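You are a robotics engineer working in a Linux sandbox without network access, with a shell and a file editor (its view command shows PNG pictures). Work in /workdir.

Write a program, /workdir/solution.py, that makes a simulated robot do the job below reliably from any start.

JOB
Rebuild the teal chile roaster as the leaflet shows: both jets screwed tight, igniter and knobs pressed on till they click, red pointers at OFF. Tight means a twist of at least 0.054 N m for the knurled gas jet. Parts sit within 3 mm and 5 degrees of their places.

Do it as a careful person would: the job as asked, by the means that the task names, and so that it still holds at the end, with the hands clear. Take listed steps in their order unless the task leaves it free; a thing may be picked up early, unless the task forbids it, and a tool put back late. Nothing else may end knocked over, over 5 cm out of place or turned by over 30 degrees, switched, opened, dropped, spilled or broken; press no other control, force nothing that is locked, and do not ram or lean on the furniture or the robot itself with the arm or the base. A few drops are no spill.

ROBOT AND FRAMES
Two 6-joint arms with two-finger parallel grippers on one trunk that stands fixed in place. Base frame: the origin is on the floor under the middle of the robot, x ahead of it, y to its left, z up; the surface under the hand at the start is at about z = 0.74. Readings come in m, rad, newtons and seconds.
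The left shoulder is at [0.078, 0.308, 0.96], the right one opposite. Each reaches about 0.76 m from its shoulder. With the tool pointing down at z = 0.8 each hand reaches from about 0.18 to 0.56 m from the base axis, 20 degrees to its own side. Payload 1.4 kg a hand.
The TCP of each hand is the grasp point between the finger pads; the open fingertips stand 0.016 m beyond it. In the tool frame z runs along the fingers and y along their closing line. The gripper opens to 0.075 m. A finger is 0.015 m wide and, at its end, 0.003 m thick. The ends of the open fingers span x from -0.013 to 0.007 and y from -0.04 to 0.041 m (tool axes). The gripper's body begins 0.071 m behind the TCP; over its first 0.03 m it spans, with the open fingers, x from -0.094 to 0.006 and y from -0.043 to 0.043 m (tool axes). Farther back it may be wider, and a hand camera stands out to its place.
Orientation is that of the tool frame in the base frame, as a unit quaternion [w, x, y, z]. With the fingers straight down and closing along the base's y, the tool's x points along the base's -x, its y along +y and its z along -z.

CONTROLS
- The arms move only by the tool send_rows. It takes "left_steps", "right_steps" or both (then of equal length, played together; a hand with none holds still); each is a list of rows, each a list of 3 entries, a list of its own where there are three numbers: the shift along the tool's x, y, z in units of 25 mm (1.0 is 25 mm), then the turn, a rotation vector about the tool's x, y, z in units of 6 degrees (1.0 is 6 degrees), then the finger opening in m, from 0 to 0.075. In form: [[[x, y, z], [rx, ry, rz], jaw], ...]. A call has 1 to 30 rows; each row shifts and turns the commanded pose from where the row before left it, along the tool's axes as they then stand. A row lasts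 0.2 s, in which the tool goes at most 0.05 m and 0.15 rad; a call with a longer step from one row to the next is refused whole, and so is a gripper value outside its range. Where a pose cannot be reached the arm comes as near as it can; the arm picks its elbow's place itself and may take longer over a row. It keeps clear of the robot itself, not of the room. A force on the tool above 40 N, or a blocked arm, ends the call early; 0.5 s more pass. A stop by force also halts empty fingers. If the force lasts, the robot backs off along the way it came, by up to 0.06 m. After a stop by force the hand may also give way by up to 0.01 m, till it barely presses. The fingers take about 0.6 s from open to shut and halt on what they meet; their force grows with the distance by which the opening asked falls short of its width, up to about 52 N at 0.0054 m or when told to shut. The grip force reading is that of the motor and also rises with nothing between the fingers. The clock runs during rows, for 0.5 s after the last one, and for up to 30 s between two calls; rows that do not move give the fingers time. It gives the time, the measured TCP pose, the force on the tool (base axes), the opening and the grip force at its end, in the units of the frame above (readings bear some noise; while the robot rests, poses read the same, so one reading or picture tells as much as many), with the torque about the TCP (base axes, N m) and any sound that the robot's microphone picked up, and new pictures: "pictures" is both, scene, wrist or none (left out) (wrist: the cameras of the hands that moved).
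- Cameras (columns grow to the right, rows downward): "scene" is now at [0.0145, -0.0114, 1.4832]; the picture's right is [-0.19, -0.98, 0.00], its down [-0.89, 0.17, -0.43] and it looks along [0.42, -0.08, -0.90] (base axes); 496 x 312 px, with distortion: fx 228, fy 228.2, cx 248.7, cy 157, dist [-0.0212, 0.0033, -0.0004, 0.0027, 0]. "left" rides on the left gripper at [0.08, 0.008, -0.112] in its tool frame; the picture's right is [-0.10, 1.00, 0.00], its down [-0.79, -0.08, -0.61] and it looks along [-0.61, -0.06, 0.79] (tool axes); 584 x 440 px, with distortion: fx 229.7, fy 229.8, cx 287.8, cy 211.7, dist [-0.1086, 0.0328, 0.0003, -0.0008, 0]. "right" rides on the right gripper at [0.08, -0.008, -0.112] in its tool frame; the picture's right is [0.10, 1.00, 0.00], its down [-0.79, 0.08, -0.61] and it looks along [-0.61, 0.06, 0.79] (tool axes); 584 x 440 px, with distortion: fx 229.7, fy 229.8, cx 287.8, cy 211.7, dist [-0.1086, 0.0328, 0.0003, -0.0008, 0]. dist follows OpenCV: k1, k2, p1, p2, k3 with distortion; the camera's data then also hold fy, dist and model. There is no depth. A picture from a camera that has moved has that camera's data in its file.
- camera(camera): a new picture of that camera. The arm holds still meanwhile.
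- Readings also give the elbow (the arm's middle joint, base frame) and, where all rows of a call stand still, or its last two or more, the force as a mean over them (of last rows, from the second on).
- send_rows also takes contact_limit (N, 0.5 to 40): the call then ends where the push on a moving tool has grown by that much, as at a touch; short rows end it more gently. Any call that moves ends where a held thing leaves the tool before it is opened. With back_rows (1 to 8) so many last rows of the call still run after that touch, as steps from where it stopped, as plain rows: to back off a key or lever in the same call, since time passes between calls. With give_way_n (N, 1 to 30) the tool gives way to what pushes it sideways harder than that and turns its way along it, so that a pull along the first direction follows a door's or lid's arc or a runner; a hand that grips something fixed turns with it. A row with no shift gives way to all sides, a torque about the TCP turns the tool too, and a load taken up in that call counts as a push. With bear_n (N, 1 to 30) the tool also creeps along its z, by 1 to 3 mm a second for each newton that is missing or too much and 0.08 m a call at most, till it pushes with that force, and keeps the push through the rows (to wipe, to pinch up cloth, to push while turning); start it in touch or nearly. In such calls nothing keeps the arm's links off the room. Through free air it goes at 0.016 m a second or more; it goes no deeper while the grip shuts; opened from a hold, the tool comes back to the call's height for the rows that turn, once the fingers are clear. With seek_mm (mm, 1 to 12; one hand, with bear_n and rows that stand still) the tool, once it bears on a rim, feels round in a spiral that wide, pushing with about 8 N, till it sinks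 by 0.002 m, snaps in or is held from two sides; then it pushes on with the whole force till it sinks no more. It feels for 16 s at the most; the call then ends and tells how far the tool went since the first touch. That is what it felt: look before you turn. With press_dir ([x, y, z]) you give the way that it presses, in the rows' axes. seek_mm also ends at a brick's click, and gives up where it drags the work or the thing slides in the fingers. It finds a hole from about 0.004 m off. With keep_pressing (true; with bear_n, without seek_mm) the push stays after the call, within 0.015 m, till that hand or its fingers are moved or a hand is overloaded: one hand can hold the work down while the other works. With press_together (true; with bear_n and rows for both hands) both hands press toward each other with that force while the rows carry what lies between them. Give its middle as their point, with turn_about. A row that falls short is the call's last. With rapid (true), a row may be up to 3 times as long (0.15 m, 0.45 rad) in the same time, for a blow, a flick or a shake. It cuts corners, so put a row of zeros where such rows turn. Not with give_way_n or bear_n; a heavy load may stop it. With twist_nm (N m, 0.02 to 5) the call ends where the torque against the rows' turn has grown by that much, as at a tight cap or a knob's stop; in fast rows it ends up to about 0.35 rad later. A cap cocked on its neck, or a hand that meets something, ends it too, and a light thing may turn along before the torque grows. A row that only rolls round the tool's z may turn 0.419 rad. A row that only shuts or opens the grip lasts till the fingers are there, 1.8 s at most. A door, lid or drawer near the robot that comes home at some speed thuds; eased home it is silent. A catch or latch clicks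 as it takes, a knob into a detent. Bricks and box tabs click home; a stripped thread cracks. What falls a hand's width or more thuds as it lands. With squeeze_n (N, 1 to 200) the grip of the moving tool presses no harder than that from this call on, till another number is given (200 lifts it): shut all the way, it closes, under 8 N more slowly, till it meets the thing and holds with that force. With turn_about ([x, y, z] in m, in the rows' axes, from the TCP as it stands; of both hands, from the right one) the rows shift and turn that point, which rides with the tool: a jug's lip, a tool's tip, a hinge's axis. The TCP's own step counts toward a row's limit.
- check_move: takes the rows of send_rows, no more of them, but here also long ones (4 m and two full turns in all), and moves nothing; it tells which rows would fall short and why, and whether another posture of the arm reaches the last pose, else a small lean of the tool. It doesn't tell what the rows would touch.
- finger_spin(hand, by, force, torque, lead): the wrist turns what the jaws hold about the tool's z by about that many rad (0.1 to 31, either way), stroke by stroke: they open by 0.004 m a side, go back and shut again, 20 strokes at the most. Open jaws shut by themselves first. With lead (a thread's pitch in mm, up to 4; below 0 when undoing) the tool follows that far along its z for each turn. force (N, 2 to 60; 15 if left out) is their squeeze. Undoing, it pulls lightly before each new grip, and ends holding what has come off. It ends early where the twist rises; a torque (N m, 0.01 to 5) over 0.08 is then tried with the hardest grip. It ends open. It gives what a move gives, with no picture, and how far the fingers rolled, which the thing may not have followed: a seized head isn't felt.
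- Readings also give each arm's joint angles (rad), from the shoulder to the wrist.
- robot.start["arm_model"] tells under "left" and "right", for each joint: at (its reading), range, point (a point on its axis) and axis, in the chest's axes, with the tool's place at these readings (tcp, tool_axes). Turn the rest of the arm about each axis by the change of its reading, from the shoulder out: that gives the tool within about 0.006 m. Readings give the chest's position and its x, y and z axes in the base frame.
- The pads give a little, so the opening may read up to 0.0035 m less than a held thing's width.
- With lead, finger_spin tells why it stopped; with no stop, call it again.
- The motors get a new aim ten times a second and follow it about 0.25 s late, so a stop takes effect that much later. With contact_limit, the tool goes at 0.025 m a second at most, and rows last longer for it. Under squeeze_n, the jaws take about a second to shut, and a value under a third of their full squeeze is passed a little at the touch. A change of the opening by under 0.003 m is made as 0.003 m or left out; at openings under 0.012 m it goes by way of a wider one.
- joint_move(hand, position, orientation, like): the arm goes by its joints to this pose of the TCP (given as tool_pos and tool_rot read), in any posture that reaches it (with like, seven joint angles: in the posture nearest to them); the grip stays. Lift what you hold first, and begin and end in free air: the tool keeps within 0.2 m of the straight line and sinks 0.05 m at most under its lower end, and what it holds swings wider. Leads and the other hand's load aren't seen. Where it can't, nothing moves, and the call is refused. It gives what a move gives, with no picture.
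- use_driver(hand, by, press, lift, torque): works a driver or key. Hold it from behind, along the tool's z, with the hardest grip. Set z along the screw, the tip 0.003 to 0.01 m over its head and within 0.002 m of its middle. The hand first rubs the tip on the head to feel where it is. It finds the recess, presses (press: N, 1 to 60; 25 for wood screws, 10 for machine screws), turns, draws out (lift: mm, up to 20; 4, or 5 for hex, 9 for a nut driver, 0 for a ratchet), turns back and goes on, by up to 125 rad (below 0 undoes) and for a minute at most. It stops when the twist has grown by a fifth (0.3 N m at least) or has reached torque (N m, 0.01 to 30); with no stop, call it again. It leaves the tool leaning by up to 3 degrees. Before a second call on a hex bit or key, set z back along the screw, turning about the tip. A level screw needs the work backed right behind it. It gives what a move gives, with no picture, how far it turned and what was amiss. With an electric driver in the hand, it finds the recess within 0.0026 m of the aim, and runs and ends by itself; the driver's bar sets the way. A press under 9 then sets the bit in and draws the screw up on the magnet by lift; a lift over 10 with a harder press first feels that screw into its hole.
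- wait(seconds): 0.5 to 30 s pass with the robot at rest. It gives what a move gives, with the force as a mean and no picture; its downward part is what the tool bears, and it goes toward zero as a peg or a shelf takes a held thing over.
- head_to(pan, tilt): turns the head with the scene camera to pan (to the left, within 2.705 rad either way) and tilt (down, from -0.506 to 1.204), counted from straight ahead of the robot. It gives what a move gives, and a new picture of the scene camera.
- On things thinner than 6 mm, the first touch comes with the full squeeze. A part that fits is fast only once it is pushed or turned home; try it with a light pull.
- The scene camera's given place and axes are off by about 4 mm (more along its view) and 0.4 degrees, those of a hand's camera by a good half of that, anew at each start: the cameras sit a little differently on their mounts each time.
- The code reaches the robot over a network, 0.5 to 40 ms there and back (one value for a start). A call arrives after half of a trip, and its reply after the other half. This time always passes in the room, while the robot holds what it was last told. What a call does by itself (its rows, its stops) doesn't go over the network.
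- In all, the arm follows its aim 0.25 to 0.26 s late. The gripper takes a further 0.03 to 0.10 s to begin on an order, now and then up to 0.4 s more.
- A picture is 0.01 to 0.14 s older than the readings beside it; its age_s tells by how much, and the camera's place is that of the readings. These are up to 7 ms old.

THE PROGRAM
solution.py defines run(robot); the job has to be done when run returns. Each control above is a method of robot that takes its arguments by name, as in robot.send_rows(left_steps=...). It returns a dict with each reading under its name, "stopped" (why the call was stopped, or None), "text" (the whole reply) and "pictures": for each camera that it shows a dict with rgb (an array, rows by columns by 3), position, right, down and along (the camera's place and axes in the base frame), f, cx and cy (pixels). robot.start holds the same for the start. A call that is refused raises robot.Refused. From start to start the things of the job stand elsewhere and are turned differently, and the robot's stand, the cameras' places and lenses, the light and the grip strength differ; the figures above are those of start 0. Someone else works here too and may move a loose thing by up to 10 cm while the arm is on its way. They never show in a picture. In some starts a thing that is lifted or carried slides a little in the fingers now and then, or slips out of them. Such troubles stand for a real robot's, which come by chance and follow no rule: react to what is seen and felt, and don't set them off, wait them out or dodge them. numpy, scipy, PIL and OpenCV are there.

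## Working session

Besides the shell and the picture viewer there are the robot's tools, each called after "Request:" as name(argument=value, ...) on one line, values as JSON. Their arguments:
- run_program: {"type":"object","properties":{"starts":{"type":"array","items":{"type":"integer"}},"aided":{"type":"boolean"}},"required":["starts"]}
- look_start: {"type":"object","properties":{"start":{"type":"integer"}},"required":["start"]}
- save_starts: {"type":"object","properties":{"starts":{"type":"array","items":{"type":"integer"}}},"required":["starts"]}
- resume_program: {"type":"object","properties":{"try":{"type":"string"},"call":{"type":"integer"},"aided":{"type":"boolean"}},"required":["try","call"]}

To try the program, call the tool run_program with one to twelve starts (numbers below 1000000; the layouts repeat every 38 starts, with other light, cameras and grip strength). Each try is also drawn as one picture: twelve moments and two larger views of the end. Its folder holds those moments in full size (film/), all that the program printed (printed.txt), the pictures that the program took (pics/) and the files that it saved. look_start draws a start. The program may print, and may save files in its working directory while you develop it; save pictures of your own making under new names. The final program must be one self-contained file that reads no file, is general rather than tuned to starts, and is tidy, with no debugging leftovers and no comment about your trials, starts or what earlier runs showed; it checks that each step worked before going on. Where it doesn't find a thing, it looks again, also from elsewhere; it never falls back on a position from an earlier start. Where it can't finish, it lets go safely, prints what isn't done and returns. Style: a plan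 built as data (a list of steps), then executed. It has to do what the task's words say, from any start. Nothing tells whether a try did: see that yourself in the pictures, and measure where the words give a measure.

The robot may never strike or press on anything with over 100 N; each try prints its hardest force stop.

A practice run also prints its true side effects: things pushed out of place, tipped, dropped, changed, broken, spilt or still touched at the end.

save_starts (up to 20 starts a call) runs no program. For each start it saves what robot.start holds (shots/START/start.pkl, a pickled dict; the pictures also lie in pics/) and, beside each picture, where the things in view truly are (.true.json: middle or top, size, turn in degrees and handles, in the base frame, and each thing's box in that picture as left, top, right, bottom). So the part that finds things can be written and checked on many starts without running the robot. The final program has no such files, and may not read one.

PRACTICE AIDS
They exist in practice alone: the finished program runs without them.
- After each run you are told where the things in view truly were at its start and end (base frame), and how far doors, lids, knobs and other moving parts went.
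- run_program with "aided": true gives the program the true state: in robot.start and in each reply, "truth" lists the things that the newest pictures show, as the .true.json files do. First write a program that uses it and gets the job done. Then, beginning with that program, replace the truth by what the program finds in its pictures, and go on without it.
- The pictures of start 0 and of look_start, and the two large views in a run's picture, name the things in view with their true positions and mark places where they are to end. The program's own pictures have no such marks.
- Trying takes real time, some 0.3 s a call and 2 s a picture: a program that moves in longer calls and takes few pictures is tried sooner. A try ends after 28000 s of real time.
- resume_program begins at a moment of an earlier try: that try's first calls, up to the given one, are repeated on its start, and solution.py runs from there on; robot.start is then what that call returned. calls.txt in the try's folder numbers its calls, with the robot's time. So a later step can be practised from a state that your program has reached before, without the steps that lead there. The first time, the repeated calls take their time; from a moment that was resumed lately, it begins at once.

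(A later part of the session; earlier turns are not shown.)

Request:
run_program(starts=[24,27,35,9,23,3,62,100,65,73,48,61], aided=true)

```text
start 24: the program ran to its end; ended at 161 s after 99 calls; force stops 0; side effects: none; picture: runs/051_start24/film.png
truly, at the start (base frame, m): chile roaster middle [0.554, -0.101, 0.779], turned -87.0 degrees; burner body middle [0.647, 0.121, 0.767], turned -90.0 degrees; large flame ring middle [0.647, 0.267, 0.753], turned -90.0 degrees; large flame cover middle [0.498, 0.265, 0.752], turned -90.0 degrees; small flame ring middle [0.342, 0.259, 0.747], turned -54.0 degrees; small flame cover middle [0.53, 0.155, 0.753], turned -90.0 degrees; pan support middle [0.468, -0.38, 0.784], turned 178.0 degrees; pan support middle [0.467, -0.42, 0.784], turned 178.0 degrees; pan support middle [0.466, -0.46, 0.784], turned 178.0 degrees; pan support middle [0.464, -0.5, 0.784], turned 178.0 degrees; roasting screen middle [0.623, -0.398, 0.758], turned -91.0 degrees; knurled gas jet middle [0.429, -0.279, 0.77], turned -92.0 degrees; knurled gas jet middle [0.475, -0.28, 0.77], turned -92.0 degrees; spark igniter middle [0.4, -0.307, 0.746], turned -110.0 degrees; gas knob middle [0.485, 0.078, 0.76], turned -69.0 degrees; gas knob middle [0.445, 0.159, 0.76], turned -125.0 degrees
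truly, at the end (base frame, m): chile roaster middle [0.339, -0.106, 0.779], turned -96.0 degrees; burner body middle [0.647, 0.121, 0.767], turned -90.0 degrees; large flame ring middle [0.647, 0.267, 0.753], turned -90.0 degrees; large flame cover middle [0.498, 0.265, 0.752], turned -90.0 degrees; small flame ring middle [0.342, 0.259, 0.747], turned -54.0 degrees; small flame cover middle [0.53, 0.155, 0.753], turned -90.0 degrees; pan support middle [0.468, -0.38, 0.784], turned 178.0 degrees; roasting screen middle [0.623, -0.398, 0.758], turned -91.0 degrees; knurled gas jet middle [0.429, -0.279, 0.77], turned -92.0 degrees; knurled gas jet middle [0.475, -0.28, 0.77], turned -92.0 degrees; spark igniter middle [0.4, -0.307, 0.746], turned -110.0 degrees; gas knob middle [0.485, 0.078, 0.76], turned -69.0 degrees; gas knob middle [0.445, 0.159, 0.76], turned -125.0 degrees; mill spindle middle [0.445, 0.398, 0.838], turned -90.0 degrees; crank washer middle [0.445, 0.448, 0.778], turned -90.0 degrees; spindle block middle [0.445, 0.42, 0.758], turned -90.0 degrees

start 27: the program ran to its end; ended at 155 s after 98 calls; force stops 0; side effects: none; picture: runs/051_start27/film.png
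truly, at the start (base frame, m): chile roaster middle [0.541, 0.047, 0.779], turned -96.0 degrees; burner body middle [0.647, 0.271, 0.767], turned -90.0 degrees; large flame ring middle [0.647, 0.417, 0.753], turned -90.0 degrees; large flame cover middle [0.498, 0.415, 0.752], turned -90.0 degrees; small flame cover middle [0.53, 0.305, 0.753], turned -90.0 degrees; pan support middle [0.464, -0.235, 0.784], turned -180.0 degrees; pan support middle [0.464, -0.275, 0.784], turned -180.0 degrees; pan support middle [0.464, -0.315, 0.784], turned -180.0 degrees; pan support middle [0.464, -0.355, 0.784], turned -180.0 degrees; roasting screen middle [0.622, -0.25, 0.758], turned -90.0 degrees; knurled gas jet middle [0.422, -0.135, 0.77], turned -90.0 degrees; knurled gas jet middle [0.468, -0.135, 0.77], turned -90.0 degrees; spark igniter middle [0.504, -0.165, 0.746], turned -133.0 degrees; gas knob middle [0.445, 0.237, 0.76], turned -65.0 degrees; gas knob middle [0.445, 0.309, 0.76], turned -125.0 degrees; parts stand middle [0.445, -0.245, 0.751], turned -90.0 degrees
truly, at the end (base frame, m): chile roaster middle [0.333, 0.044, 0.779], turned -91.0 degrees; burner body middle [0.647, 0.271, 0.767], turned -90.0 degrees; large flame ring middle [0.647, 0.417, 0.753], turned -90.0 degrees; small flame ring middle [0.53, 0.233, 0.753], turned -90.0 degrees; pan support middle [0.464, -0.235, 0.784], turned -180.0 degrees; pan support middle [0.464, -0.275, 0.784], turned -180.0 degrees; pan support middle [0.464, -0.315, 0.784], turned -180.0 degrees; pan support middle [0.464, -0.355, 0.784], turned -180.0 degrees; roasting screen middle [0.622, -0.25, 0.758], turned -90.0 degrees; knurled gas jet middle [0.422, -0.135, 0.77], turned -90.0 degrees; knurled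 gas jet middle [0.468, -0.135, 0.77], turned -90.0 degrees; spark igniter middle [0.504, -0.165, 0.746], turned -133.0 degrees; gas knob middle [0.445, 0.237, 0.76], turned -65.0 degrees; parts stand middle [0.445, -0.245, 0.751], turned -90.0 degrees; burner board middle [0.56, 0.345, 0.743], turned -90.0 degrees

start 35: the program ran to its end; ended at 123 s after 84 calls; force stops 0; side effects: none; picture: runs/051_start35/film.png
truly, at the start (base frame, m): chile roaster middle [0.608, -0.057, 0.779], turned -90.0 degrees; burner body middle [0.766, 0.17, 0.767], turned -144.0 degrees; large flame ring middle [0.697, 0.317, 0.753], turned -90.0 degrees; large flame cover middle [0.548, 0.315, 0.752], turned -90.0 degrees; small flame ring middle [0.598, 0.128, 0.753], turned -108.0 degrees; small flame cover middle [0.392, 0.236, 0.747], turned -14.0 degrees; pan support middle [0.514, -0.335, 0.784], turned -180.0 degrees; pan support middle [0.514, -0.375, 0.784], turned -180.0 degrees; pan support middle [0.514, -0.415, 0.784], turned -180.0 degrees; pan support middle [0.514, -0.455, 0.784], turned -180.0 degrees; roasting screen middle [0.661, -0.363, 0.758], turned -90.0 degrees; knurled gas jet middle [0.472, -0.235, 0.77], turned -90.0 degrees; gas knob middle [0.495, 0.137, 0.76], turned -65.0 degrees; gas knob middle [0.523, 0.216, 0.76], turned -34.0 degrees; mill spindle middle [0.495, 0.448, 0.838], turned -90.0 degrees; crank washer middle [0.495, 0.498, 0.778], turned -90.0 degrees
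truly, at the end (base frame, m): chile roaster middle [0.334, -0.061, 0.779], turned -98.0 degrees; burner body middle [0.766, 0.17, 0.767], turned -144.0 degrees; large flame ring middle [0.697, 0.317, 0.753], turned -90.0 degrees; large flame cover middle [0.548, 0.315, 0.752], turned -90.0 degrees; small flame ring middle [0.598, 0.128, 0.753], turned -108.0 degrees; small flame cover middle [0.392, 0.236, 0.747], turned -14.0 degrees; pan support middle [0.514, -0.335, 0.784], turned -180.0 degrees; pan support middle [0.514, -0.375, 0.784], turned -180.0 degrees; pan support middle [0.514, -0.415, 0.784], turned -180.0 degrees; pan support middle [0.514, -0.455, 0.784], turned -180.0 degrees; roasting screen middle [0.661, -0.363, 0.758], turned -90.0 degrees; knurled gas jet middle [0.472, -0.235, 0.77], turned -90.0 degrees; knurled gas jet middle [0.518, -0.235, 0.77], turned -90.0 degrees; spark igniter middle [0.495, -0.285, 0.769], turned -90.0 degrees; gas knob middle [0.495, 0.137, 0.76], turned -65.0 degrees; gas knob middle [0.523, 0.216, 0.76], turned -34.0 degrees

start 9: the program ran to its end; ended at 91 s after 54 calls; force stops 0; side effects: none; picture: runs/051_start9/film.png
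truly, at the start (base frame, m): chile roaster middle [0.512, -0.002, 0.779], turned 89.0 degrees; burner body middle [0.647, 0.221, 0.767], turned -90.0 degrees; large flame ring middle [0.647, 0.367, 0.753], turned -90.0 degrees; large flame cover middle [0.498, 0.365, 0.752], turned -90.0 degrees; small flame ring middle [0.53, 0.183, 0.753], turned -90.0 degrees; small flame cover middle [0.53, 0.255, 0.753], turned -90.0 degrees; pan support middle [0.464, -0.285, 0.784], turned 180.0 degrees; pan support middle [0.464, -0.325, 0.784], turned 180.0 degrees; pan support middle [0.464, -0.365, 0.784], turned 180.0 degrees; pan support middle [0.464, -0.405, 0.784], turned 180.0 degrees; roasting screen middle [0.62, -0.322, 0.758], turned -94.0 degrees; knurled gas jet middle [0.422, -0.185, 0.77], turned -90.0 degrees; knurled gas jet middle [0.468, -0.185, 0.77], turned -90.0 degrees; spark igniter middle [0.389, -0.239, 0.746], turned 137.0 degrees; gas knob middle [0.445, 0.187, 0.76], turned -65.0 degrees; gas knob middle [0.445, 0.259, 0.76], turned -125.0 degrees
truly, at the end (base frame, m): chile roaster middle [0.343, 0.0, 0.779], turned 90.0 degrees; burner body middle [0.647, 0.221, 0.767], turned -90.0 degrees; large flame ring middle [0.647, 0.367, 0.753], turned -90.0 degrees; small flame ring middle [0.53, 0.183, 0.753], turned -90.0 degrees; pan support middle [0.464, -0.285, 0.784], turned 180.0 degrees; pan support middle [0.464, -0.325, 0.784], turned 180.0 degrees; pan support middle [0.464, -0.365, 0.784], turned 180.0 degrees; pan support middle [0.464, -0.405, 0.784], turned 180.0 degrees; roasting screen middle [0.62, -0.322, 0.758], turned -94.0 degrees; knurled gas jet middle [0.422, -0.185, 0.77], turned -90.0 degrees; knurled gas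 jet middle [0.468, -0.185, 0.77], turned -90.0 degrees; spark igniter middle [0.389, -0.239, 0.746], turned 137.0 degrees; gas knob middle [0.445, 0.187, 0.76], turned -65.0 degrees; gas knob middle [0.445, 0.259, 0.76], turned -125.0 degrees; parts stand middle [0.445, -0.295, 0.751], turned -90.0 degrees; burner board middle [0.56, 0.295, 0.743], turned -90.0 degrees

start 23: the program ran to its end; ended at 123 s after 77 calls; force stops 0; side effects: none; picture: runs/051_start23/film.png
truly, at the start (base frame, m): chile roaster middle [0.61, -0.107, 0.779], turned 88.0 degrees; burner body middle [0.699, 0.112, 0.767], turned -90.0 degrees; large flame ring middle [0.699, 0.258, 0.753], turned -90.0 degrees; large flame cover middle [0.55, 0.256, 0.752], turned -90.0 degrees; small flame ring middle [0.582, 0.074, 0.753], turned -90.0 degrees; small flame cover middle [0.556, 0.136, 0.753], turned 163.0 degrees; pan support middle [0.517, -0.438, 0.784], turned -177.0 degrees; pan support middle [0.518, -0.477, 0.784], turned -177.0 degrees; pan support middle [0.52, -0.517, 0.784], turned -177.0 degrees; roasting screen middle [0.672, -0.4, 0.758], turned -90.0 degrees; knurled gas jet middle [0.469, -0.299, 0.77], turned -87.0 degrees; knurled gas jet middle [0.515, -0.297, 0.77], turned -87.0 degrees; spark igniter middle [0.435, -0.371, 0.746], turned 143.0 degrees; gas knob middle [0.468, 0.106, 0.76], turned -135.0 degrees; gas knob middle [0.389, 0.183, 0.754], turned 137.0 degrees; mill spindle middle [0.495, 0.398, 0.838], turned -90.0 degrees
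truly, at the end (base frame, m): chile roaster middle [0.337, -0.093, 0.779], turned 74.0 degrees; burner body middle [0.699, 0.112, 0.767], turned -90.0 degrees; large flame ring middle [0.699, 0.258, 0.753], turned -90.0 degrees; large flame cover middle [0.55, 0.256, 0.752], turned -90.0 degrees; small flame ring middle [0.582, 0.074, 0.753], turned -90.0 degrees; small flame cover middle [0.556, 0.136, 0.753], turned 163.0 degrees; pan support middle [0.515, -0.398, 0.784], turned -177.0 degrees; pan support middle [0.517, -0.438, 0.784], turned -177.0 degrees; pan support middle [0.518, -0.477, 0.784], turned -177.0 degrees; roasting screen middle [0.672, -0.4, 0.758], turned -90.0 degrees; knurled gas jet middle [0.469, -0.299, 0.77], turned -87.0 degrees; knurled gas jet middle [0.515, -0.297, 0.77], turned -87.0 degrees; spark igniter middle [0.435, -0.371, 0.746], turned 143.0 degrees; gas knob middle [0.468, 0.106, 0.76], turned -135.0 degrees; gas knob middle [0.389, 0.183, 0.754], turned 137.0 degrees; mill spindle middle [0.495, 0.398, 0.838], turned -90.0 degrees

start 3: the program ran to its end; ended at 145 s after 95 calls; force stops 0; side effects: none; picture: runs/051_start3/film.png
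truly, at the start (base frame, m): chile roaster middle [0.566, -0.11, 0.779], turned -90.0 degrees; burner body middle [0.647, 0.121, 0.767], turned -90.0 degrees; large flame ring middle [0.679, 0.264, 0.753], turned -98.0 degrees; large flame cover middle [0.498, 0.265, 0.752], turned -90.0 degrees; small flame ring middle [0.53, 0.083, 0.753], turned -90.0 degrees; small flame cover middle [0.504, 0.156, 0.753], turned 130.0 degrees; pan support middle [0.468, -0.391, 0.784], turned -179.0 degrees; pan support middle [0.468, -0.431, 0.784], turned -179.0 degrees; pan support middle [0.469, -0.471, 0.784], turned -179.0 degrees; pan support middle [0.47, -0.511, 0.784], turned -179.0 degrees; roasting screen middle [0.622, -0.4, 0.758], turned -90.0 degrees; knurled gas jet middle [0.424, -0.291, 0.77], turned -89.0 degrees; knurled gas jet middle [0.47, -0.291, 0.77], turned -89.0 degrees; spark igniter middle [0.392, -0.345, 0.746], turned -126.0 degrees; gas knob middle [0.431, 0.078, 0.76], turned 70.0 degrees; gas knob middle [0.353, 0.195, 0.754], turned 69.0 degrees
truly, at the end (base frame, m): chile roaster middle [0.331, -0.109, 0.779], turned -96.0 degrees; burner body middle [0.647, 0.121, 0.767], turned -90.0 degrees; large flame ring middle [0.679, 0.264, 0.753], turned -98.0 degrees; large flame cover middle [0.498, 0.265, 0.752], turned -90.0 degrees; small flame ring middle [0.53, 0.083, 0.753], turned -90.0 degrees; small flame cover middle [0.504, 0.156, 0.753], turned 130.0 degrees; pan support middle [0.468, -0.391, 0.784], turned -179.0 degrees; roasting screen middle [0.622, -0.4, 0.758], turned -90.0 degrees; knurled gas jet middle [0.424, -0.291, 0.77], turned -89.0 degrees; knurled gas jet middle [0.47, -0.291, 0.77], turned -89.0 degrees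; spark igniter middle [0.392, -0.345, 0.746], turned -126.0 degrees; gas knob middle [0.431, 0.078, 0.76], turned 70.0 degrees; gas knob middle [0.353, 0.195, 0.754], turned 69.0 degrees; mill spindle middle [0.445, 0.398, 0.838], turned -90.0 degrees; crank washer middle [0.445, 0.448, 0.778], turned -90.0 degrees; spindle block middle [0.445, 0.42, 0.758], turned -90.0 degrees

start 62: the program ran to its end; ended at 150 s after 94 calls; force stops 0; side effects: none; picture: runs/051_start62/film.png
truly, at the start (base frame, m): chile roaster middle [0.554, -0.101, 0.779], turned -87.0 degrees; burner body middle [0.647, 0.121, 0.767], turned -90.0 degrees; large flame ring middle [0.647, 0.267, 0.753], turned -90.0 degrees; large flame cover middle [0.498, 0.265, 0.752], turned -90.0 degrees; small flame ring middle [0.342, 0.259, 0.747], turned -54.0 degrees; small flame cover middle [0.53, 0.155, 0.753], turned -90.0 degrees; pan support middle [0.468, -0.38, 0.784], turned 178.0 degrees; pan support middle [0.467, -0.42, 0.784], turned 178.0 degrees; pan support middle [0.466, -0.46, 0.784], turned 178.0 degrees; pan support middle [0.464, -0.5, 0.784], turned 178.0 degrees; roasting screen middle [0.623, -0.398, 0.758], turned -91.0 degrees; knurled gas jet middle [0.429, -0.279, 0.77], turned -92.0 degrees; knurled gas jet middle [0.475, -0.28, 0.77], turned -92.0 degrees; spark igniter middle [0.4, -0.307, 0.746], turned -110.0 degrees; gas knob middle [0.485, 0.078, 0.76], turned -69.0 degrees; gas knob middle [0.445, 0.159, 0.76], turned -125.0 degrees
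truly, at the end (base frame, m): chile roaster middle [0.34, -0.103, 0.779], turned -93.0 degrees; burner body middle [0.647, 0.121, 0.767], turned -90.0 degrees; large flame ring middle [0.647, 0.267, 0.753], turned -90.0 degrees; large flame cover middle [0.498, 0.265, 0.752], turned -90.0 degrees; small flame ring middle [0.342, 0.259, 0.747], turned -54.0 degrees; small flame cover middle [0.53, 0.155, 0.753], turned -90.0 degrees; pan support middle [0.468, -0.38, 0.784], turned 178.0 degrees; roasting screen middle [0.623, -0.398, 0.758], turned -91.0 degrees; knurled gas jet middle [0.429, -0.279, 0.77], turned -92.0 degrees; knurled gas jet middle [0.475, -0.28, 0.77], turned -92.0 degrees; spark igniter middle [0.4, -0.307, 0.746], turned -110.0 degrees; gas knob middle [0.485, 0.078, 0.76], turned -69.0 degrees; gas knob middle [0.445, 0.159, 0.76], turned -125.0 degrees; mill spindle middle [0.445, 0.398, 0.838], turned -90.0 degrees; crank washer middle [0.445, 0.448, 0.778], turned -90.0 degrees; spindle block middle [0.445, 0.42, 0.758], turned -90.0 degrees

start 100: the program ran to its end; ended at 156 s after 99 calls; force stops 0; side effects: none; picture: runs/051_start100/film.png
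truly, at the start (base frame, m): chile roaster middle [0.554, -0.101, 0.779], turned -87.0 degrees; burner body middle [0.647, 0.121, 0.767], turned -90.0 degrees; large flame ring middle [0.647, 0.267, 0.753], turned -90.0 degrees; large flame cover middle [0.498, 0.265, 0.752], turned -90.0 degrees; small flame ring middle [0.342, 0.259, 0.747], turned -54.0 degrees; small flame cover middle [0.53, 0.155, 0.753], turned -90.0 degrees; pan support middle [0.468, -0.38, 0.784], turned 178.0 degrees; pan support middle [0.467, -0.42, 0.784], turned 178.0 degrees; pan support middle [0.466, -0.46, 0.784], turned 178.0 degrees; pan support middle [0.464, -0.5, 0.784], turned 178.0 degrees; roasting screen middle [0.623, -0.398, 0.758], turned -91.0 degrees; knurled gas jet middle [0.429, -0.279, 0.77], turned -92.0 degrees; spark igniter middle [0.4, -0.307, 0.746], turned -110.0 degrees; gas knob middle [0.485, 0.078, 0.76], turned -69.0 degrees; gas knob middle [0.445, 0.159, 0.76], turned -125.0 degrees; mill spindle middle [0.445, 0.398, 0.838], turned -90.0 degrees
truly, at the end (base frame, m): chile roaster middle [0.338, -0.103, 0.779], turned -94.0 degrees; burner body middle [0.647, 0.121, 0.767], turned -90.0 degrees; large flame ring middle [0.647, 0.267, 0.753], turned -90.0 degrees; large flame cover middle [0.498, 0.265, 0.752], turned -90.0 degrees; small flame ring middle [0.342, 0.259, 0.747], turned -54.0 degrees; small flame cover middle [0.53, 0.155, 0.753], turned -90.0 degrees; pan support middle [0.468, -0.38, 0.784], turned 178.0 degrees; roasting screen middle [0.623, -0.398, 0.758], turned -91.0 degrees; knurled gas jet middle [0.429, -0.279, 0.77], turned -92.0 degrees; knurled gas jet middle [0.475, -0.28, 0.77], turned -92.0 degrees; spark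 igniter middle [0.4, -0.307, 0.746], turned -110.0 degrees; gas knob middle [0.485, 0.078, 0.76], turned -69.0 degrees; gas knob middle [0.445, 0.159, 0.76], turned -125.0 degrees; mill spindle middle [0.445, 0.398, 0.838], turned -90.0 degrees; crank washer middle [0.445, 0.448, 0.778], turned -90.0 degrees; spindle block middle [0.445, 0.42, 0.758], turned -90.0 degrees

start 65: the program ran to its end; ended at 107 s after 64 calls; force stops 0; side effects: none; picture: runs/051_start65/film.png
truly, at the start (base frame, m): chile roaster middle [0.541, 0.047, 0.779], turned -96.0 degrees; burner body middle [0.647, 0.271, 0.767], turned -90.0 degrees; large flame ring middle [0.647, 0.417, 0.753], turned -90.0 degrees; large flame cover middle [0.498, 0.415, 0.752], turned -90.0 degrees; small flame ring middle [0.53, 0.233, 0.753], turned -90.0 degrees; small flame cover middle [0.53, 0.305, 0.753], turned -90.0 degrees; pan support middle [0.464, -0.235, 0.784], turned -180.0 degrees; pan support middle [0.464, -0.275, 0.784], turned -180.0 degrees; pan support middle [0.464, -0.315, 0.784], turned -180.0 degrees; pan support middle [0.464, -0.355, 0.784], turned -180.0 degrees; roasting screen middle [0.622, -0.25, 0.758], turned -90.0 degrees; knurled gas jet middle [0.422, -0.135, 0.77], turned -90.0 degrees; knurled gas jet middle [0.468, -0.135, 0.77], turned -90.0 degrees; spark igniter middle [0.504, -0.165, 0.746], turned -133.0 degrees; gas knob middle [0.445, 0.237, 0.76], turned -65.0 degrees; gas knob middle [0.445, 0.309, 0.76], turned -125.0 degrees
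truly, at the end (base frame, m): chile roaster middle [0.339, 0.042, 0.779], turned -93.0 degrees; burner body middle [0.647, 0.271, 0.767], turned -90.0 degrees; large flame ring middle [0.647, 0.417, 0.753], turned -90.0 degrees; small flame ring middle [0.53, 0.233, 0.753], turned -90.0 degrees; pan support middle [0.464, -0.235, 0.784], turned -180.0 degrees; pan support middle [0.464, -0.275, 0.784], turned -180.0 degrees; pan support middle [0.464, -0.315, 0.784], turned -180.0 degrees; pan support middle [0.464, -0.355, 0.784], turned -180.0 degrees; roasting screen middle [0.622, -0.25, 0.758], turned -90.0 degrees; knurled gas jet middle [0.422, -0.135, 0.77], turned -90.0 degrees; knurled gas jet middle [0.468, -0.135, 0.77], turned -90.0 degrees; spark igniter middle [0.504, -0.165, 0.746], turned -133.0 degrees; gas knob middle [0.445, 0.237, 0.76], turned -65.0 degrees; parts stand middle [0.445, -0.245, 0.751], turned -90.0 degrees; burner board middle [0.56, 0.345, 0.743], turned -90.0 degrees

start 73: the program ran to its end; ended at 136 s after 88 calls; force stops 0; side effects: none; picture: runs/051_start73/film.png
truly, at the start (base frame, m): chile roaster middle [0.608, -0.057, 0.779], turned -90.0 degrees; burner body middle [0.766, 0.17, 0.767], turned -144.0 degrees; large flame ring middle [0.697, 0.317, 0.753], turned -90.0 degrees; large flame cover middle [0.548, 0.315, 0.752], turned -90.0 degrees; small flame ring middle [0.598, 0.128, 0.753], turned -108.0 degrees; small flame cover middle [0.392, 0.236, 0.747], turned -14.0 degrees; pan support middle [0.514, -0.335, 0.784], turned -180.0 degrees; pan support middle [0.514, -0.375, 0.784], turned -180.0 degrees; pan support middle [0.514, -0.415, 0.784], turned -180.0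 degrees; pan support middle [0.514, -0.455, 0.784], turned -180.0 degrees; roasting screen middle [0.661, -0.364, 0.758], turned -90.0 degrees; knurled gas jet middle [0.472, -0.235, 0.77], turned -90.0 degrees; knurled gas jet middle [0.518, -0.235, 0.77], turned -90.0 degrees; spark igniter middle [0.495, -0.285, 0.769], turned -90.0 degrees; gas knob middle [0.495, 0.137, 0.76], turned -65.0 degrees; gas knob middle [0.523, 0.216, 0.76], turned -34.0 degrees
truly, at the end (base frame, m): chile roaster middle [0.336, -0.059, 0.779], turned -96.0 degrees; burner body middle [0.766, 0.17, 0.767], turned -144.0 degrees; large flame ring middle [0.697, 0.317, 0.753], turned -90.0 degrees; large flame cover middle [0.548, 0.315, 0.752], turned -90.0 degrees; small flame ring middle [0.598, 0.128, 0.753], turned -108.0 degrees; small flame cover middle [0.392, 0.236, 0.747], turned -14.0 degrees; pan support middle [0.514, -0.335, 0.784], turned -180.0 degrees; pan support middle [0.514, -0.375, 0.784], turned -180.0 degrees; pan support middle [0.514, -0.415, 0.784], turned -180.0 degrees; roasting screen middle [0.661, -0.364, 0.758], turned -90.0 degrees; knurled gas jet middle [0.472, -0.235, 0.77], turned -90.0 degrees; knurled gas jet middle [0.518, -0.235, 0.77], turned -90.0 degrees; spark igniter middle [0.495, -0.285, 0.769], turned -90.0 degrees; gas knob middle [0.495, 0.137, 0.76], turned -65.0 degrees; gas knob middle [0.523, 0.216, 0.76], turned -34.0 degrees; mill spindle middle [0.495, 0.448, 0.838], turned -90.0 degrees

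start 48: the program ran to its end; ended at 143 s after 93 calls; force stops 0; side effects: none; picture: runs/051_start48/film.png
truly, at the start (base frame, m): chile roaster middle [0.557, -0.011, 0.779], turned -87.0 degrees; burner body middle [0.685, 0.221, 0.767], turned 107.0 degrees; large flame ring middle [0.647, 0.367, 0.753], turned -90.0 degrees; large flame cover middle [0.498, 0.365, 0.752], turned -90.0 degrees; small flame ring middle [0.556, 0.175, 0.753], turned 86.0 degrees; small flame cover middle [0.53, 0.255, 0.753], turned -90.0 degrees; pan support middle [0.464, -0.285, 0.784], turned -180.0 degrees; pan support middle [0.464, -0.325, 0.784], turned -180.0 degrees; pan support middle [0.464, -0.365, 0.784], turned -180.0 degrees; pan support middle [0.464, -0.405, 0.784], turned -180.0 degrees; roasting screen middle [0.622, -0.3, 0.758], turned -90.0 degrees; knurled gas jet middle [0.422, -0.185, 0.77], turned -90.0 degrees; knurled gas jet middle [0.468, -0.185, 0.77], turned -90.0 degrees; spark igniter middle [0.5, -0.247, 0.746], turned 75.0 degrees; gas knob middle [0.425, 0.178, 0.76], turned 12.0 degrees; gas knob middle [0.396, 0.258, 0.757], turned -39.0 degrees
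truly, at the end (base frame, m): chile roaster middle [0.339, -0.014, 0.779], turned -94.0 degrees; burner body middle [0.685, 0.221, 0.767], turned 107.0 degrees; large flame ring middle [0.647, 0.367, 0.753], turned -90.0 degrees; large flame cover middle [0.498, 0.365, 0.752], turned -90.0 degrees; small flame ring middle [0.556, 0.175, 0.753], turned 86.0 degrees; small flame cover middle [0.53, 0.255, 0.753], turned -90.0 degrees; pan support middle [0.464, -0.285, 0.784], turned -180.0 degrees; roasting screen middle [0.622, -0.3, 0.758], turned -90.0 degrees; knurled gas jet middle [0.422, -0.185, 0.77], turned -90.0 degrees; knurled gas jet middle [0.468, -0.185, 0.77], turned -90.0 degrees; spark igniter middle [0.5, -0.247, 0.746], turned 75.0 degrees; gas knob middle [0.425, 0.178, 0.76], turned 12.0 degrees; gas knob middle [0.396, 0.258, 0.757], turned -39.0 degrees; mill spindle middle [0.445, 0.498, 0.838], turned -90.0 degrees; crank washer middle [0.445, 0.548, 0.778], turned -90.0 degrees; spindle block middle [0.445, 0.52, 0.758], turned -90.0 degrees

start 61: the program ran to its end; ended at 124 s after 77 calls; force stops 0; side effects: none; picture: runs/051_start61/film.png
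truly, at the start (base frame, m): chile roaster middle [0.61, -0.107, 0.779], turned 88.0 degrees; burner body middle [0.699, 0.112, 0.767], turned -90.0 degrees; large flame ring middle [0.699, 0.258, 0.753], turned -90.0 degrees; large flame cover middle [0.55, 0.256, 0.752], turned -90.0 degrees; small flame ring middle [0.582, 0.074, 0.753], turned -90.0 degrees; small flame cover middle [0.556, 0.136, 0.753], turned 163.0 degrees; pan support middle [0.515, -0.398, 0.784], turned -178.0 degrees; pan support middle [0.517, -0.438, 0.784], turned -178.0 degrees; pan support middle [0.518, -0.478, 0.784], turned -178.0 degrees; pan support middle [0.52, -0.518, 0.784], turned -178.0 degrees; roasting screen middle [0.672, -0.4, 0.758], turned -90.0 degrees; knurled gas jet middle [0.468, -0.3, 0.77], turned -88.0 degrees; knurled gas jet middle [0.514, -0.298, 0.77], turned -88.0 degrees; spark igniter middle [0.435, -0.371, 0.746], turned 143.0 degrees; gas knob middle [0.468, 0.106, 0.76], turned -135.0 degrees; gas knob middle [0.389, 0.182, 0.754], turned 137.0 degrees
truly, at the end (base frame, m): chile roaster middle [0.336, -0.091, 0.779], turned 72.0 degrees; burner body middle [0.699, 0.112, 0.767], turned -90.0 degrees; large flame ring middle [0.699, 0.258, 0.753], turned -90.0 degrees; large flame cover middle [0.55, 0.256, 0.752], turned -90.0 degrees; small flame ring middle [0.582, 0.074, 0.753], turned -90.0 degrees; small flame cover middle [0.556, 0.136, 0.753], turned 163.0 degrees; pan support middle [0.515, -0.398, 0.784], turned -178.0 degrees; pan support middle [0.517, -0.438, 0.784], turned -178.0 degrees; pan support middle [0.518, -0.478, 0.784], turned -178.0 degrees; roasting screen middle [0.672, -0.4, 0.758], turned -90.0 degrees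; knurled gas jet middle [0.468, -0.3, 0.77], turned -88.0 degrees; knurled gas jet middle [0.514, -0.298, 0.77], turned -88.0 degrees; spark igniter middle [0.435, -0.371, 0.746], turned 143.0 degrees; gas knob middle [0.468, 0.106, 0.76], turned -135.0 degrees; gas knob middle [0.389, 0.182, 0.754], turned 137.0 degrees; mill spindle middle [0.495, 0.398, 0.838], turned -90.0 degrees
```

```bash
cd /workdir && wc -l src/*.py && grep -E "drag|TROUBLE|fingers \(" runs/051_*/log.txt | cut -c1-220 | head -100
```

```text
     4 src/05_dev.py
    87 src/10_geometry.py
    55 src/20_arm.py
   182 src/30_solids.py
   198 src/40_vision.py
    81 src/50_roaster.py
    72 src/51_hand.py
    88 src/52_models.py
   158 src/54_parts.py
    87 src/60_calibration.py
   199 src/70_arm.py
   378 src/80_bench.py
   116 src/82_route.py
   446 src/84_skills.py
    31 src/90_plan.py
    81 src/95_run.py
  2263 total
runs/051_start100/log.txt:#5 t12 fingers (320.5 301.5 913.4 | yaw 83.2 tilt 0.5) s0.96 n96 [-1.4 -0.6  0.6] 
runs/051_start100/log.txt:#11 t28 fingers (319.2 -302.1 914.9 | yaw -48.7 tilt 0.4) s0.98 n96 [-0.2 -0.4  2.8] 
runs/051_start100/log.txt:#36 t64 drag (393.7 -101.1 819.7 | yaw 45.8 tilt 16.2) (4.8 0.2 1.7 | 1.0 -0.6 -0.5) 17.00 6.00 17.70
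runs/051_start100/log.txt:#60 t97 drag (296.9 -100.0 819.3 | yaw -4.7 tilt 0.8) (6.0 1.5 1.5 | 0.8 -0.7 0.7) 17.00 6.00 17.70
runs/051_start100/log.txt:#95 t152 drag (279.9 -99.1 818.0 | yaw 11.1 tilt 3.8) (20.5 3.5 1.1 | 1.8 -3.1 0.8) 17.00 6.00 17.70
runs/051_start23/log.txt:#5 t12 fingers (319.2 305.8 915.7 | yaw 65.4 tilt 0.4) s0.91 n96 [-4.   0.1  3.4] 
runs/051_start23/log.txt:#11 t28 fingers (322.2 -302.7 912.0 | yaw -99.8 tilt 0.3) s0.91 n96 [-0.3  2.1  0.8] 
runs/051_start23/log.txt:#32 t60 drag (551.9 -104.3 816.2 | yaw 44.4 tilt 48.8) (3.0 -0.2 0.7 | 0.5 -0.8 -0.3) 17.00 6.00 17.60
runs/051_start23/log.txt:#55 t92 drag (453.9 -104.7 820.6 | yaw 41.9 tilt 31.1) (7.7 -0.0 1.6 | 0.2 -1.4 0.3) 17.00 6.00 17.60
runs/051_start23/log.txt:#73 t118 drag (378.8 -104.7 820.5 | yaw 60.9 tilt 8.6) (-2.6 0.8 2.3 | 0.6 1.0 1.7) 16.56 8.00 16.80
runs/051_start24/log.txt:#5 t12 fingers (319.8 298.5 912.4 | yaw 66.6 tilt 0.7) s0.96 n96 [1.2 1.9 1.1] 
runs/051_start24/log.txt:#11 t28 fingers (319.2 -299.9 906.5 | yaw 103.9 tilt 0.1) s0.88 n96 [ 0.2 -0.4 -3. ] 
runs/051_start24/log.txt:#33 t60 drag (398.8 -100.5 820.2 | yaw 43.1 tilt 19.7) (7.5 0.6 1.0 | 1.2 -1.0 -0.4) 17.00 6.00 17.80
runs/051_start24/log.txt:#57 t95 drag (296.3 -101.0 820.3 | yaw 122.8 tilt 0.9) (0.1 2.1 2.2 | 1.2 0.1 1.1) 17.00 8.00 17.80
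runs/051_start24/log.txt:#95 t157 drag (283.2 -99.8 818.9 | yaw 23.9 tilt 3.3) (24.3 3.1 0.8 | 2.0 -2.8 0.7) 17.00 6.00 17.80
runs/051_start27/log.txt:#5 t13 fingers (318.3 303.2 915.4 | yaw 80.7 tilt 0.3) s0.88 n96 [-1.8  3.3  4.3] 
runs/051_start27/log.txt:#11 t27 fingers (320.1 -298.1 911.4 | yaw -47.1 tilt 0.3) s0.84 n96 [ 1.4 -0.4  0.2] 
runs/051_start27/log.txt:#36 t68 drag (384.5 48.1 821.5 | yaw -41.6 tilt 19.1) (8.8 -0.2 1.8 | -0.6 -1.0 0.9) 17.00 6.00 17.60
runs/051_start27/log.txt:#60 t98 drag (291.4 46.7 819.5 | yaw -27.8 tilt 1.9) (8.7 -1.5 2.1 | -1.2 -1.3 0.4) 17.00 6.00 17.60
runs/051_start27/log.txt:#94 t152 drag (275.8 44.9 819.5 | yaw -1.2 tilt 3.2) (16.7 -2.9 0.6 | -1.1 -2.8 -0.0) 17.00 6.00 17.60
runs/051_start3/log.txt:#5 t12 fingers (321.7 301.2 908.6 | yaw 71.5 tilt 0.3) s0.97 n96 [-0.8 -0.5 -3.6] 
runs/051_start3/log.txt:#11 t28 fingers (322.7 -301.1 907.4 | yaw 52.9 tilt 0.1) s0.94 n96 [ 2.1  2.3 -3.5] 
runs/051_start3/log.txt:#34 t61 drag (407.3 -109.8 821.1 | yaw 42.4 tilt 22.0) (5.9 -0.3 0.9 | 0.3 -0.7 -0.2) 17.00 6.00 17.70
runs/051_start3/log.txt:#59 t94 drag (312.0 -109.1 820.3 | yaw 3.6 tilt 1.1) (8.7 0.6 2.6 | 0.4 -1.0 0.2) 17.00 6.00 17.70
runs/051_start3/log.txt:#91 t142 drag (275.4 -105.7 819.2 | yaw 15.8 tilt 2.8) (16.3 3.6 1.5 | 1.6 -2.5 1.2) 17.00 6.00 17.70
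runs/051_start35/log.txt:#3 t6 fingers (322.6 301.7 912.1 | yaw 18.3 tilt 0.1) s0.95 n96 [-1.4 -3.   1.7] 
runs/051_start35/log.txt:#9 t20 fingers (319.6 -301.5 908.8 | yaw -64.4 tilt 0.4) s0.88 n96 [ 0.4  0.9 -0.9] 
runs/051_start35/log.txt:#28 t46 drag (449.5 -57.7 819.0 | yaw 45.2 tilt 33.4) (5.5 -1.0 -0.0 | 0.6 -0.0 -0.8) 17.00 6.00 17.70
runs/051_start35/log.txt:#49 t75 drag (354.4 -56.3 821.0 | yaw 44.8 tilt 16.4) (7.0 0.3 1.3 | 1.1 -0.8 -0.1) 17.00 6.00 17.70
runs/051_start35/log.txt:#80 t120 drag (279.9 -53.2 820.1 | yaw 14.2 tilt 3.6) (19.9 3.6 1.4 | 1.8 -3.0 0.9) 17.00 6.00 17.70
runs/051_start48/log.txt:#4 t9 fingers (320.9 300.1 906.7 | yaw 18.7 tilt 0.2) s0.97 n96 [-0.3 -1.1 -3.7] 
runs/051_start48/log.txt:#10 t24 fingers (318.4 -304.6 911.9 | yaw -85.0 tilt 0.2) s0.83 n96 [-2.7 -1.   0.6] 
runs/051_start48/log.txt:#34 t58 drag (397.0 -10.0 819.7 | yaw 43.8 tilt 28.3) (8.7 1.2 1.0 | 0.8 -1.2 -0.9) 17.00 6.00 17.70
runs/051_start48/log.txt:#54 t84 drag (303.7 -6.8 819.7 | yaw 45.3 tilt 10.9) (7.8 3.5 2.0 | 1.3 -1.2 0.1) 17.00 6.00 18.00
runs/051_start48/log.txt:#89 t139 drag (278.3 -8.3 819.4 | yaw 17.0 tilt 3.2) (18.4 3.2 1.1 | 1.9 -2.5 1.3) 17.00 8.00 17.70
runs/051_start61/log.txt:#5 t12 fingers (320.6 301.5 910.0 | yaw 102.5 tilt 0.2) s1.00 n96 [-0.3 -1.  -0.9] 
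runs/051_start61/log.txt:#11 t28 fingers (317.0 -300.4 910.2 | yaw -31.5 tilt 0.2) s0.84 n96 [ 0.5 -2.3 -1. ] 
runs/051_start61/log.txt:#29 t53 drag (551.0 -108.7 817.5 | yaw 44.7 tilt 48.6) (3.6 -1.1 1.8 | 0.6 -0.0 -0.6) 17.00 6.00 17.70
runs/051_start61/log.txt:#53 t86 drag (453.3 -107.7 819.9 | yaw 41.0 tilt 30.9) (7.2 -1.1 1.8 | 0.2 -1.4 0.3) 17.00 6.00 17.50
runs/051_start61/log.txt:#73 t119 drag (377.4 -106.4 822.9 | yaw 77.5 tilt 5.0) (-5.9 -0.0 3.4 | 0.0 1.8 1.8) 15.67 8.00 17.00
runs/051_start62/log.txt:#5 t12 fingers (319.4 301.3 910.4 | yaw 51.8 tilt 0.3) s0.97 n96 [-0.5  1.1 -2.2] 
runs/051_start62/log.txt:#11 t27 fingers (322.0 -298.9 908.8 | yaw -58.9 tilt 0.3) s0.79 n96 [ 2.6  1.1 -2.4] 
runs/051_start62/log.txt:#32 t56 drag (395.2 -101.0 821.7 | yaw 42.0 tilt 19.3) (7.5 0.0 1.3 | 0.7 -1.3 -0.5) 17.00 6.00 17.90
runs/051_start62/log.txt:#53 t88 drag (293.4 -99.9 821.6 | yaw -172.9 tilt 0.5) (-0.5 1.6 2.9 | 0.3 0.2 1.7) 16.74 8.00 17.90
runs/051_start62/log.txt:#90 t147 drag (282.5 -98.5 819.4 | yaw 11.5 tilt 3.9) (23.3 2.8 1.2 | 1.7 -3.3 1.0) 17.00 6.00 17.90
runs/051_start65/log.txt:#4 t9 fingers (319.0 300.8 909.3 | yaw 72.8 tilt 0.2) s0.81 n96 [-0.7 -1.2  1.5] 
runs/051_start65/log.txt:#10 t22 fingers (321.8 -303.2 913.5 | yaw 93.6 tilt 0.0) s0.87 n96 [-1.6  1.1  2.4] 
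runs/051_start65/log.txt:#33 t65 drag (372.2 50.2 821.1 | yaw -46.4 tilt 17.6) (-2.7 1.4 2.6 | 0.1 0.7 0.1) 16.57 8.00 17.60
runs/051_start65/log.txt:#60 t102 drag (276.3 48.1 820.4 | yaw -43.9 tilt 1.5) (8.5 -1.2 2.2 | -1.0 -1.1 0.6) 17.00 6.00 17.60
runs/051_start73/log.txt:#4 t9 fingers (319.7 303.8 910.6 | yaw 2.9 tilt 0.3) s0.97 n96 [-1.8 -1.  -0.6] 
runs/051_start73/log.txt:#10 t23 fingers (321.1 -302.0 912.8 | yaw -55.2 tilt 0.3) s1.00 n96 [0.8 0.6 1.1] 
runs/051_start73/log.txt:#31 t57 drag (448.9 -56.2 818.4 | yaw 47.6 tilt 36.1) (2.5 -0.4 0.9 | 0.6 0.6 0.2) 17.00 8.00 17.80
runs/051_start73/log.txt:#53 t88 drag (344.5 -57.1 820.6 | yaw 48.0 tilt 15.5) (1.8 -0.2 1.9 | 0.5 0.1 0.8) 17.00 6.00 17.80
runs/051_start73/log.txt:#84 t133 drag (285.3 -51.9 819.6 | yaw 7.8 tilt 3.7) (25.2 3.9 1.9 | 1.7 -3.1 0.2) 17.00 6.00 17.60
runs/051_start9/log.txt:#4 t9 fingers (319.9 302.3 914.6 | yaw 131.8 tilt 0.2) s0.92 n96 [-1.2  0.7  3.8] 
runs/051_start9/log.txt:#10 t23 fingers (318.8 -299.4 908.8 | yaw -2.4 tilt 0.1) s0.79 n96 [ 0.8 -2.1 -3.2] 
runs/051_start9/log.txt:#31 t59 drag (458.2 -1.8 819.5 | yaw -45.2 tilt 40.2) (7.8 0.1 1.2 | -0.8 -0.8 0.7) 17.00 6.00 17.60
runs/051_start9/log.txt:#50 t86 drag (384.0 2.3 819.1 | yaw -48.5 tilt 21.7) (1.0 -1.0 0.4 | -0.5 -0.3 -0.1) 16.44 6.00 17.60
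```

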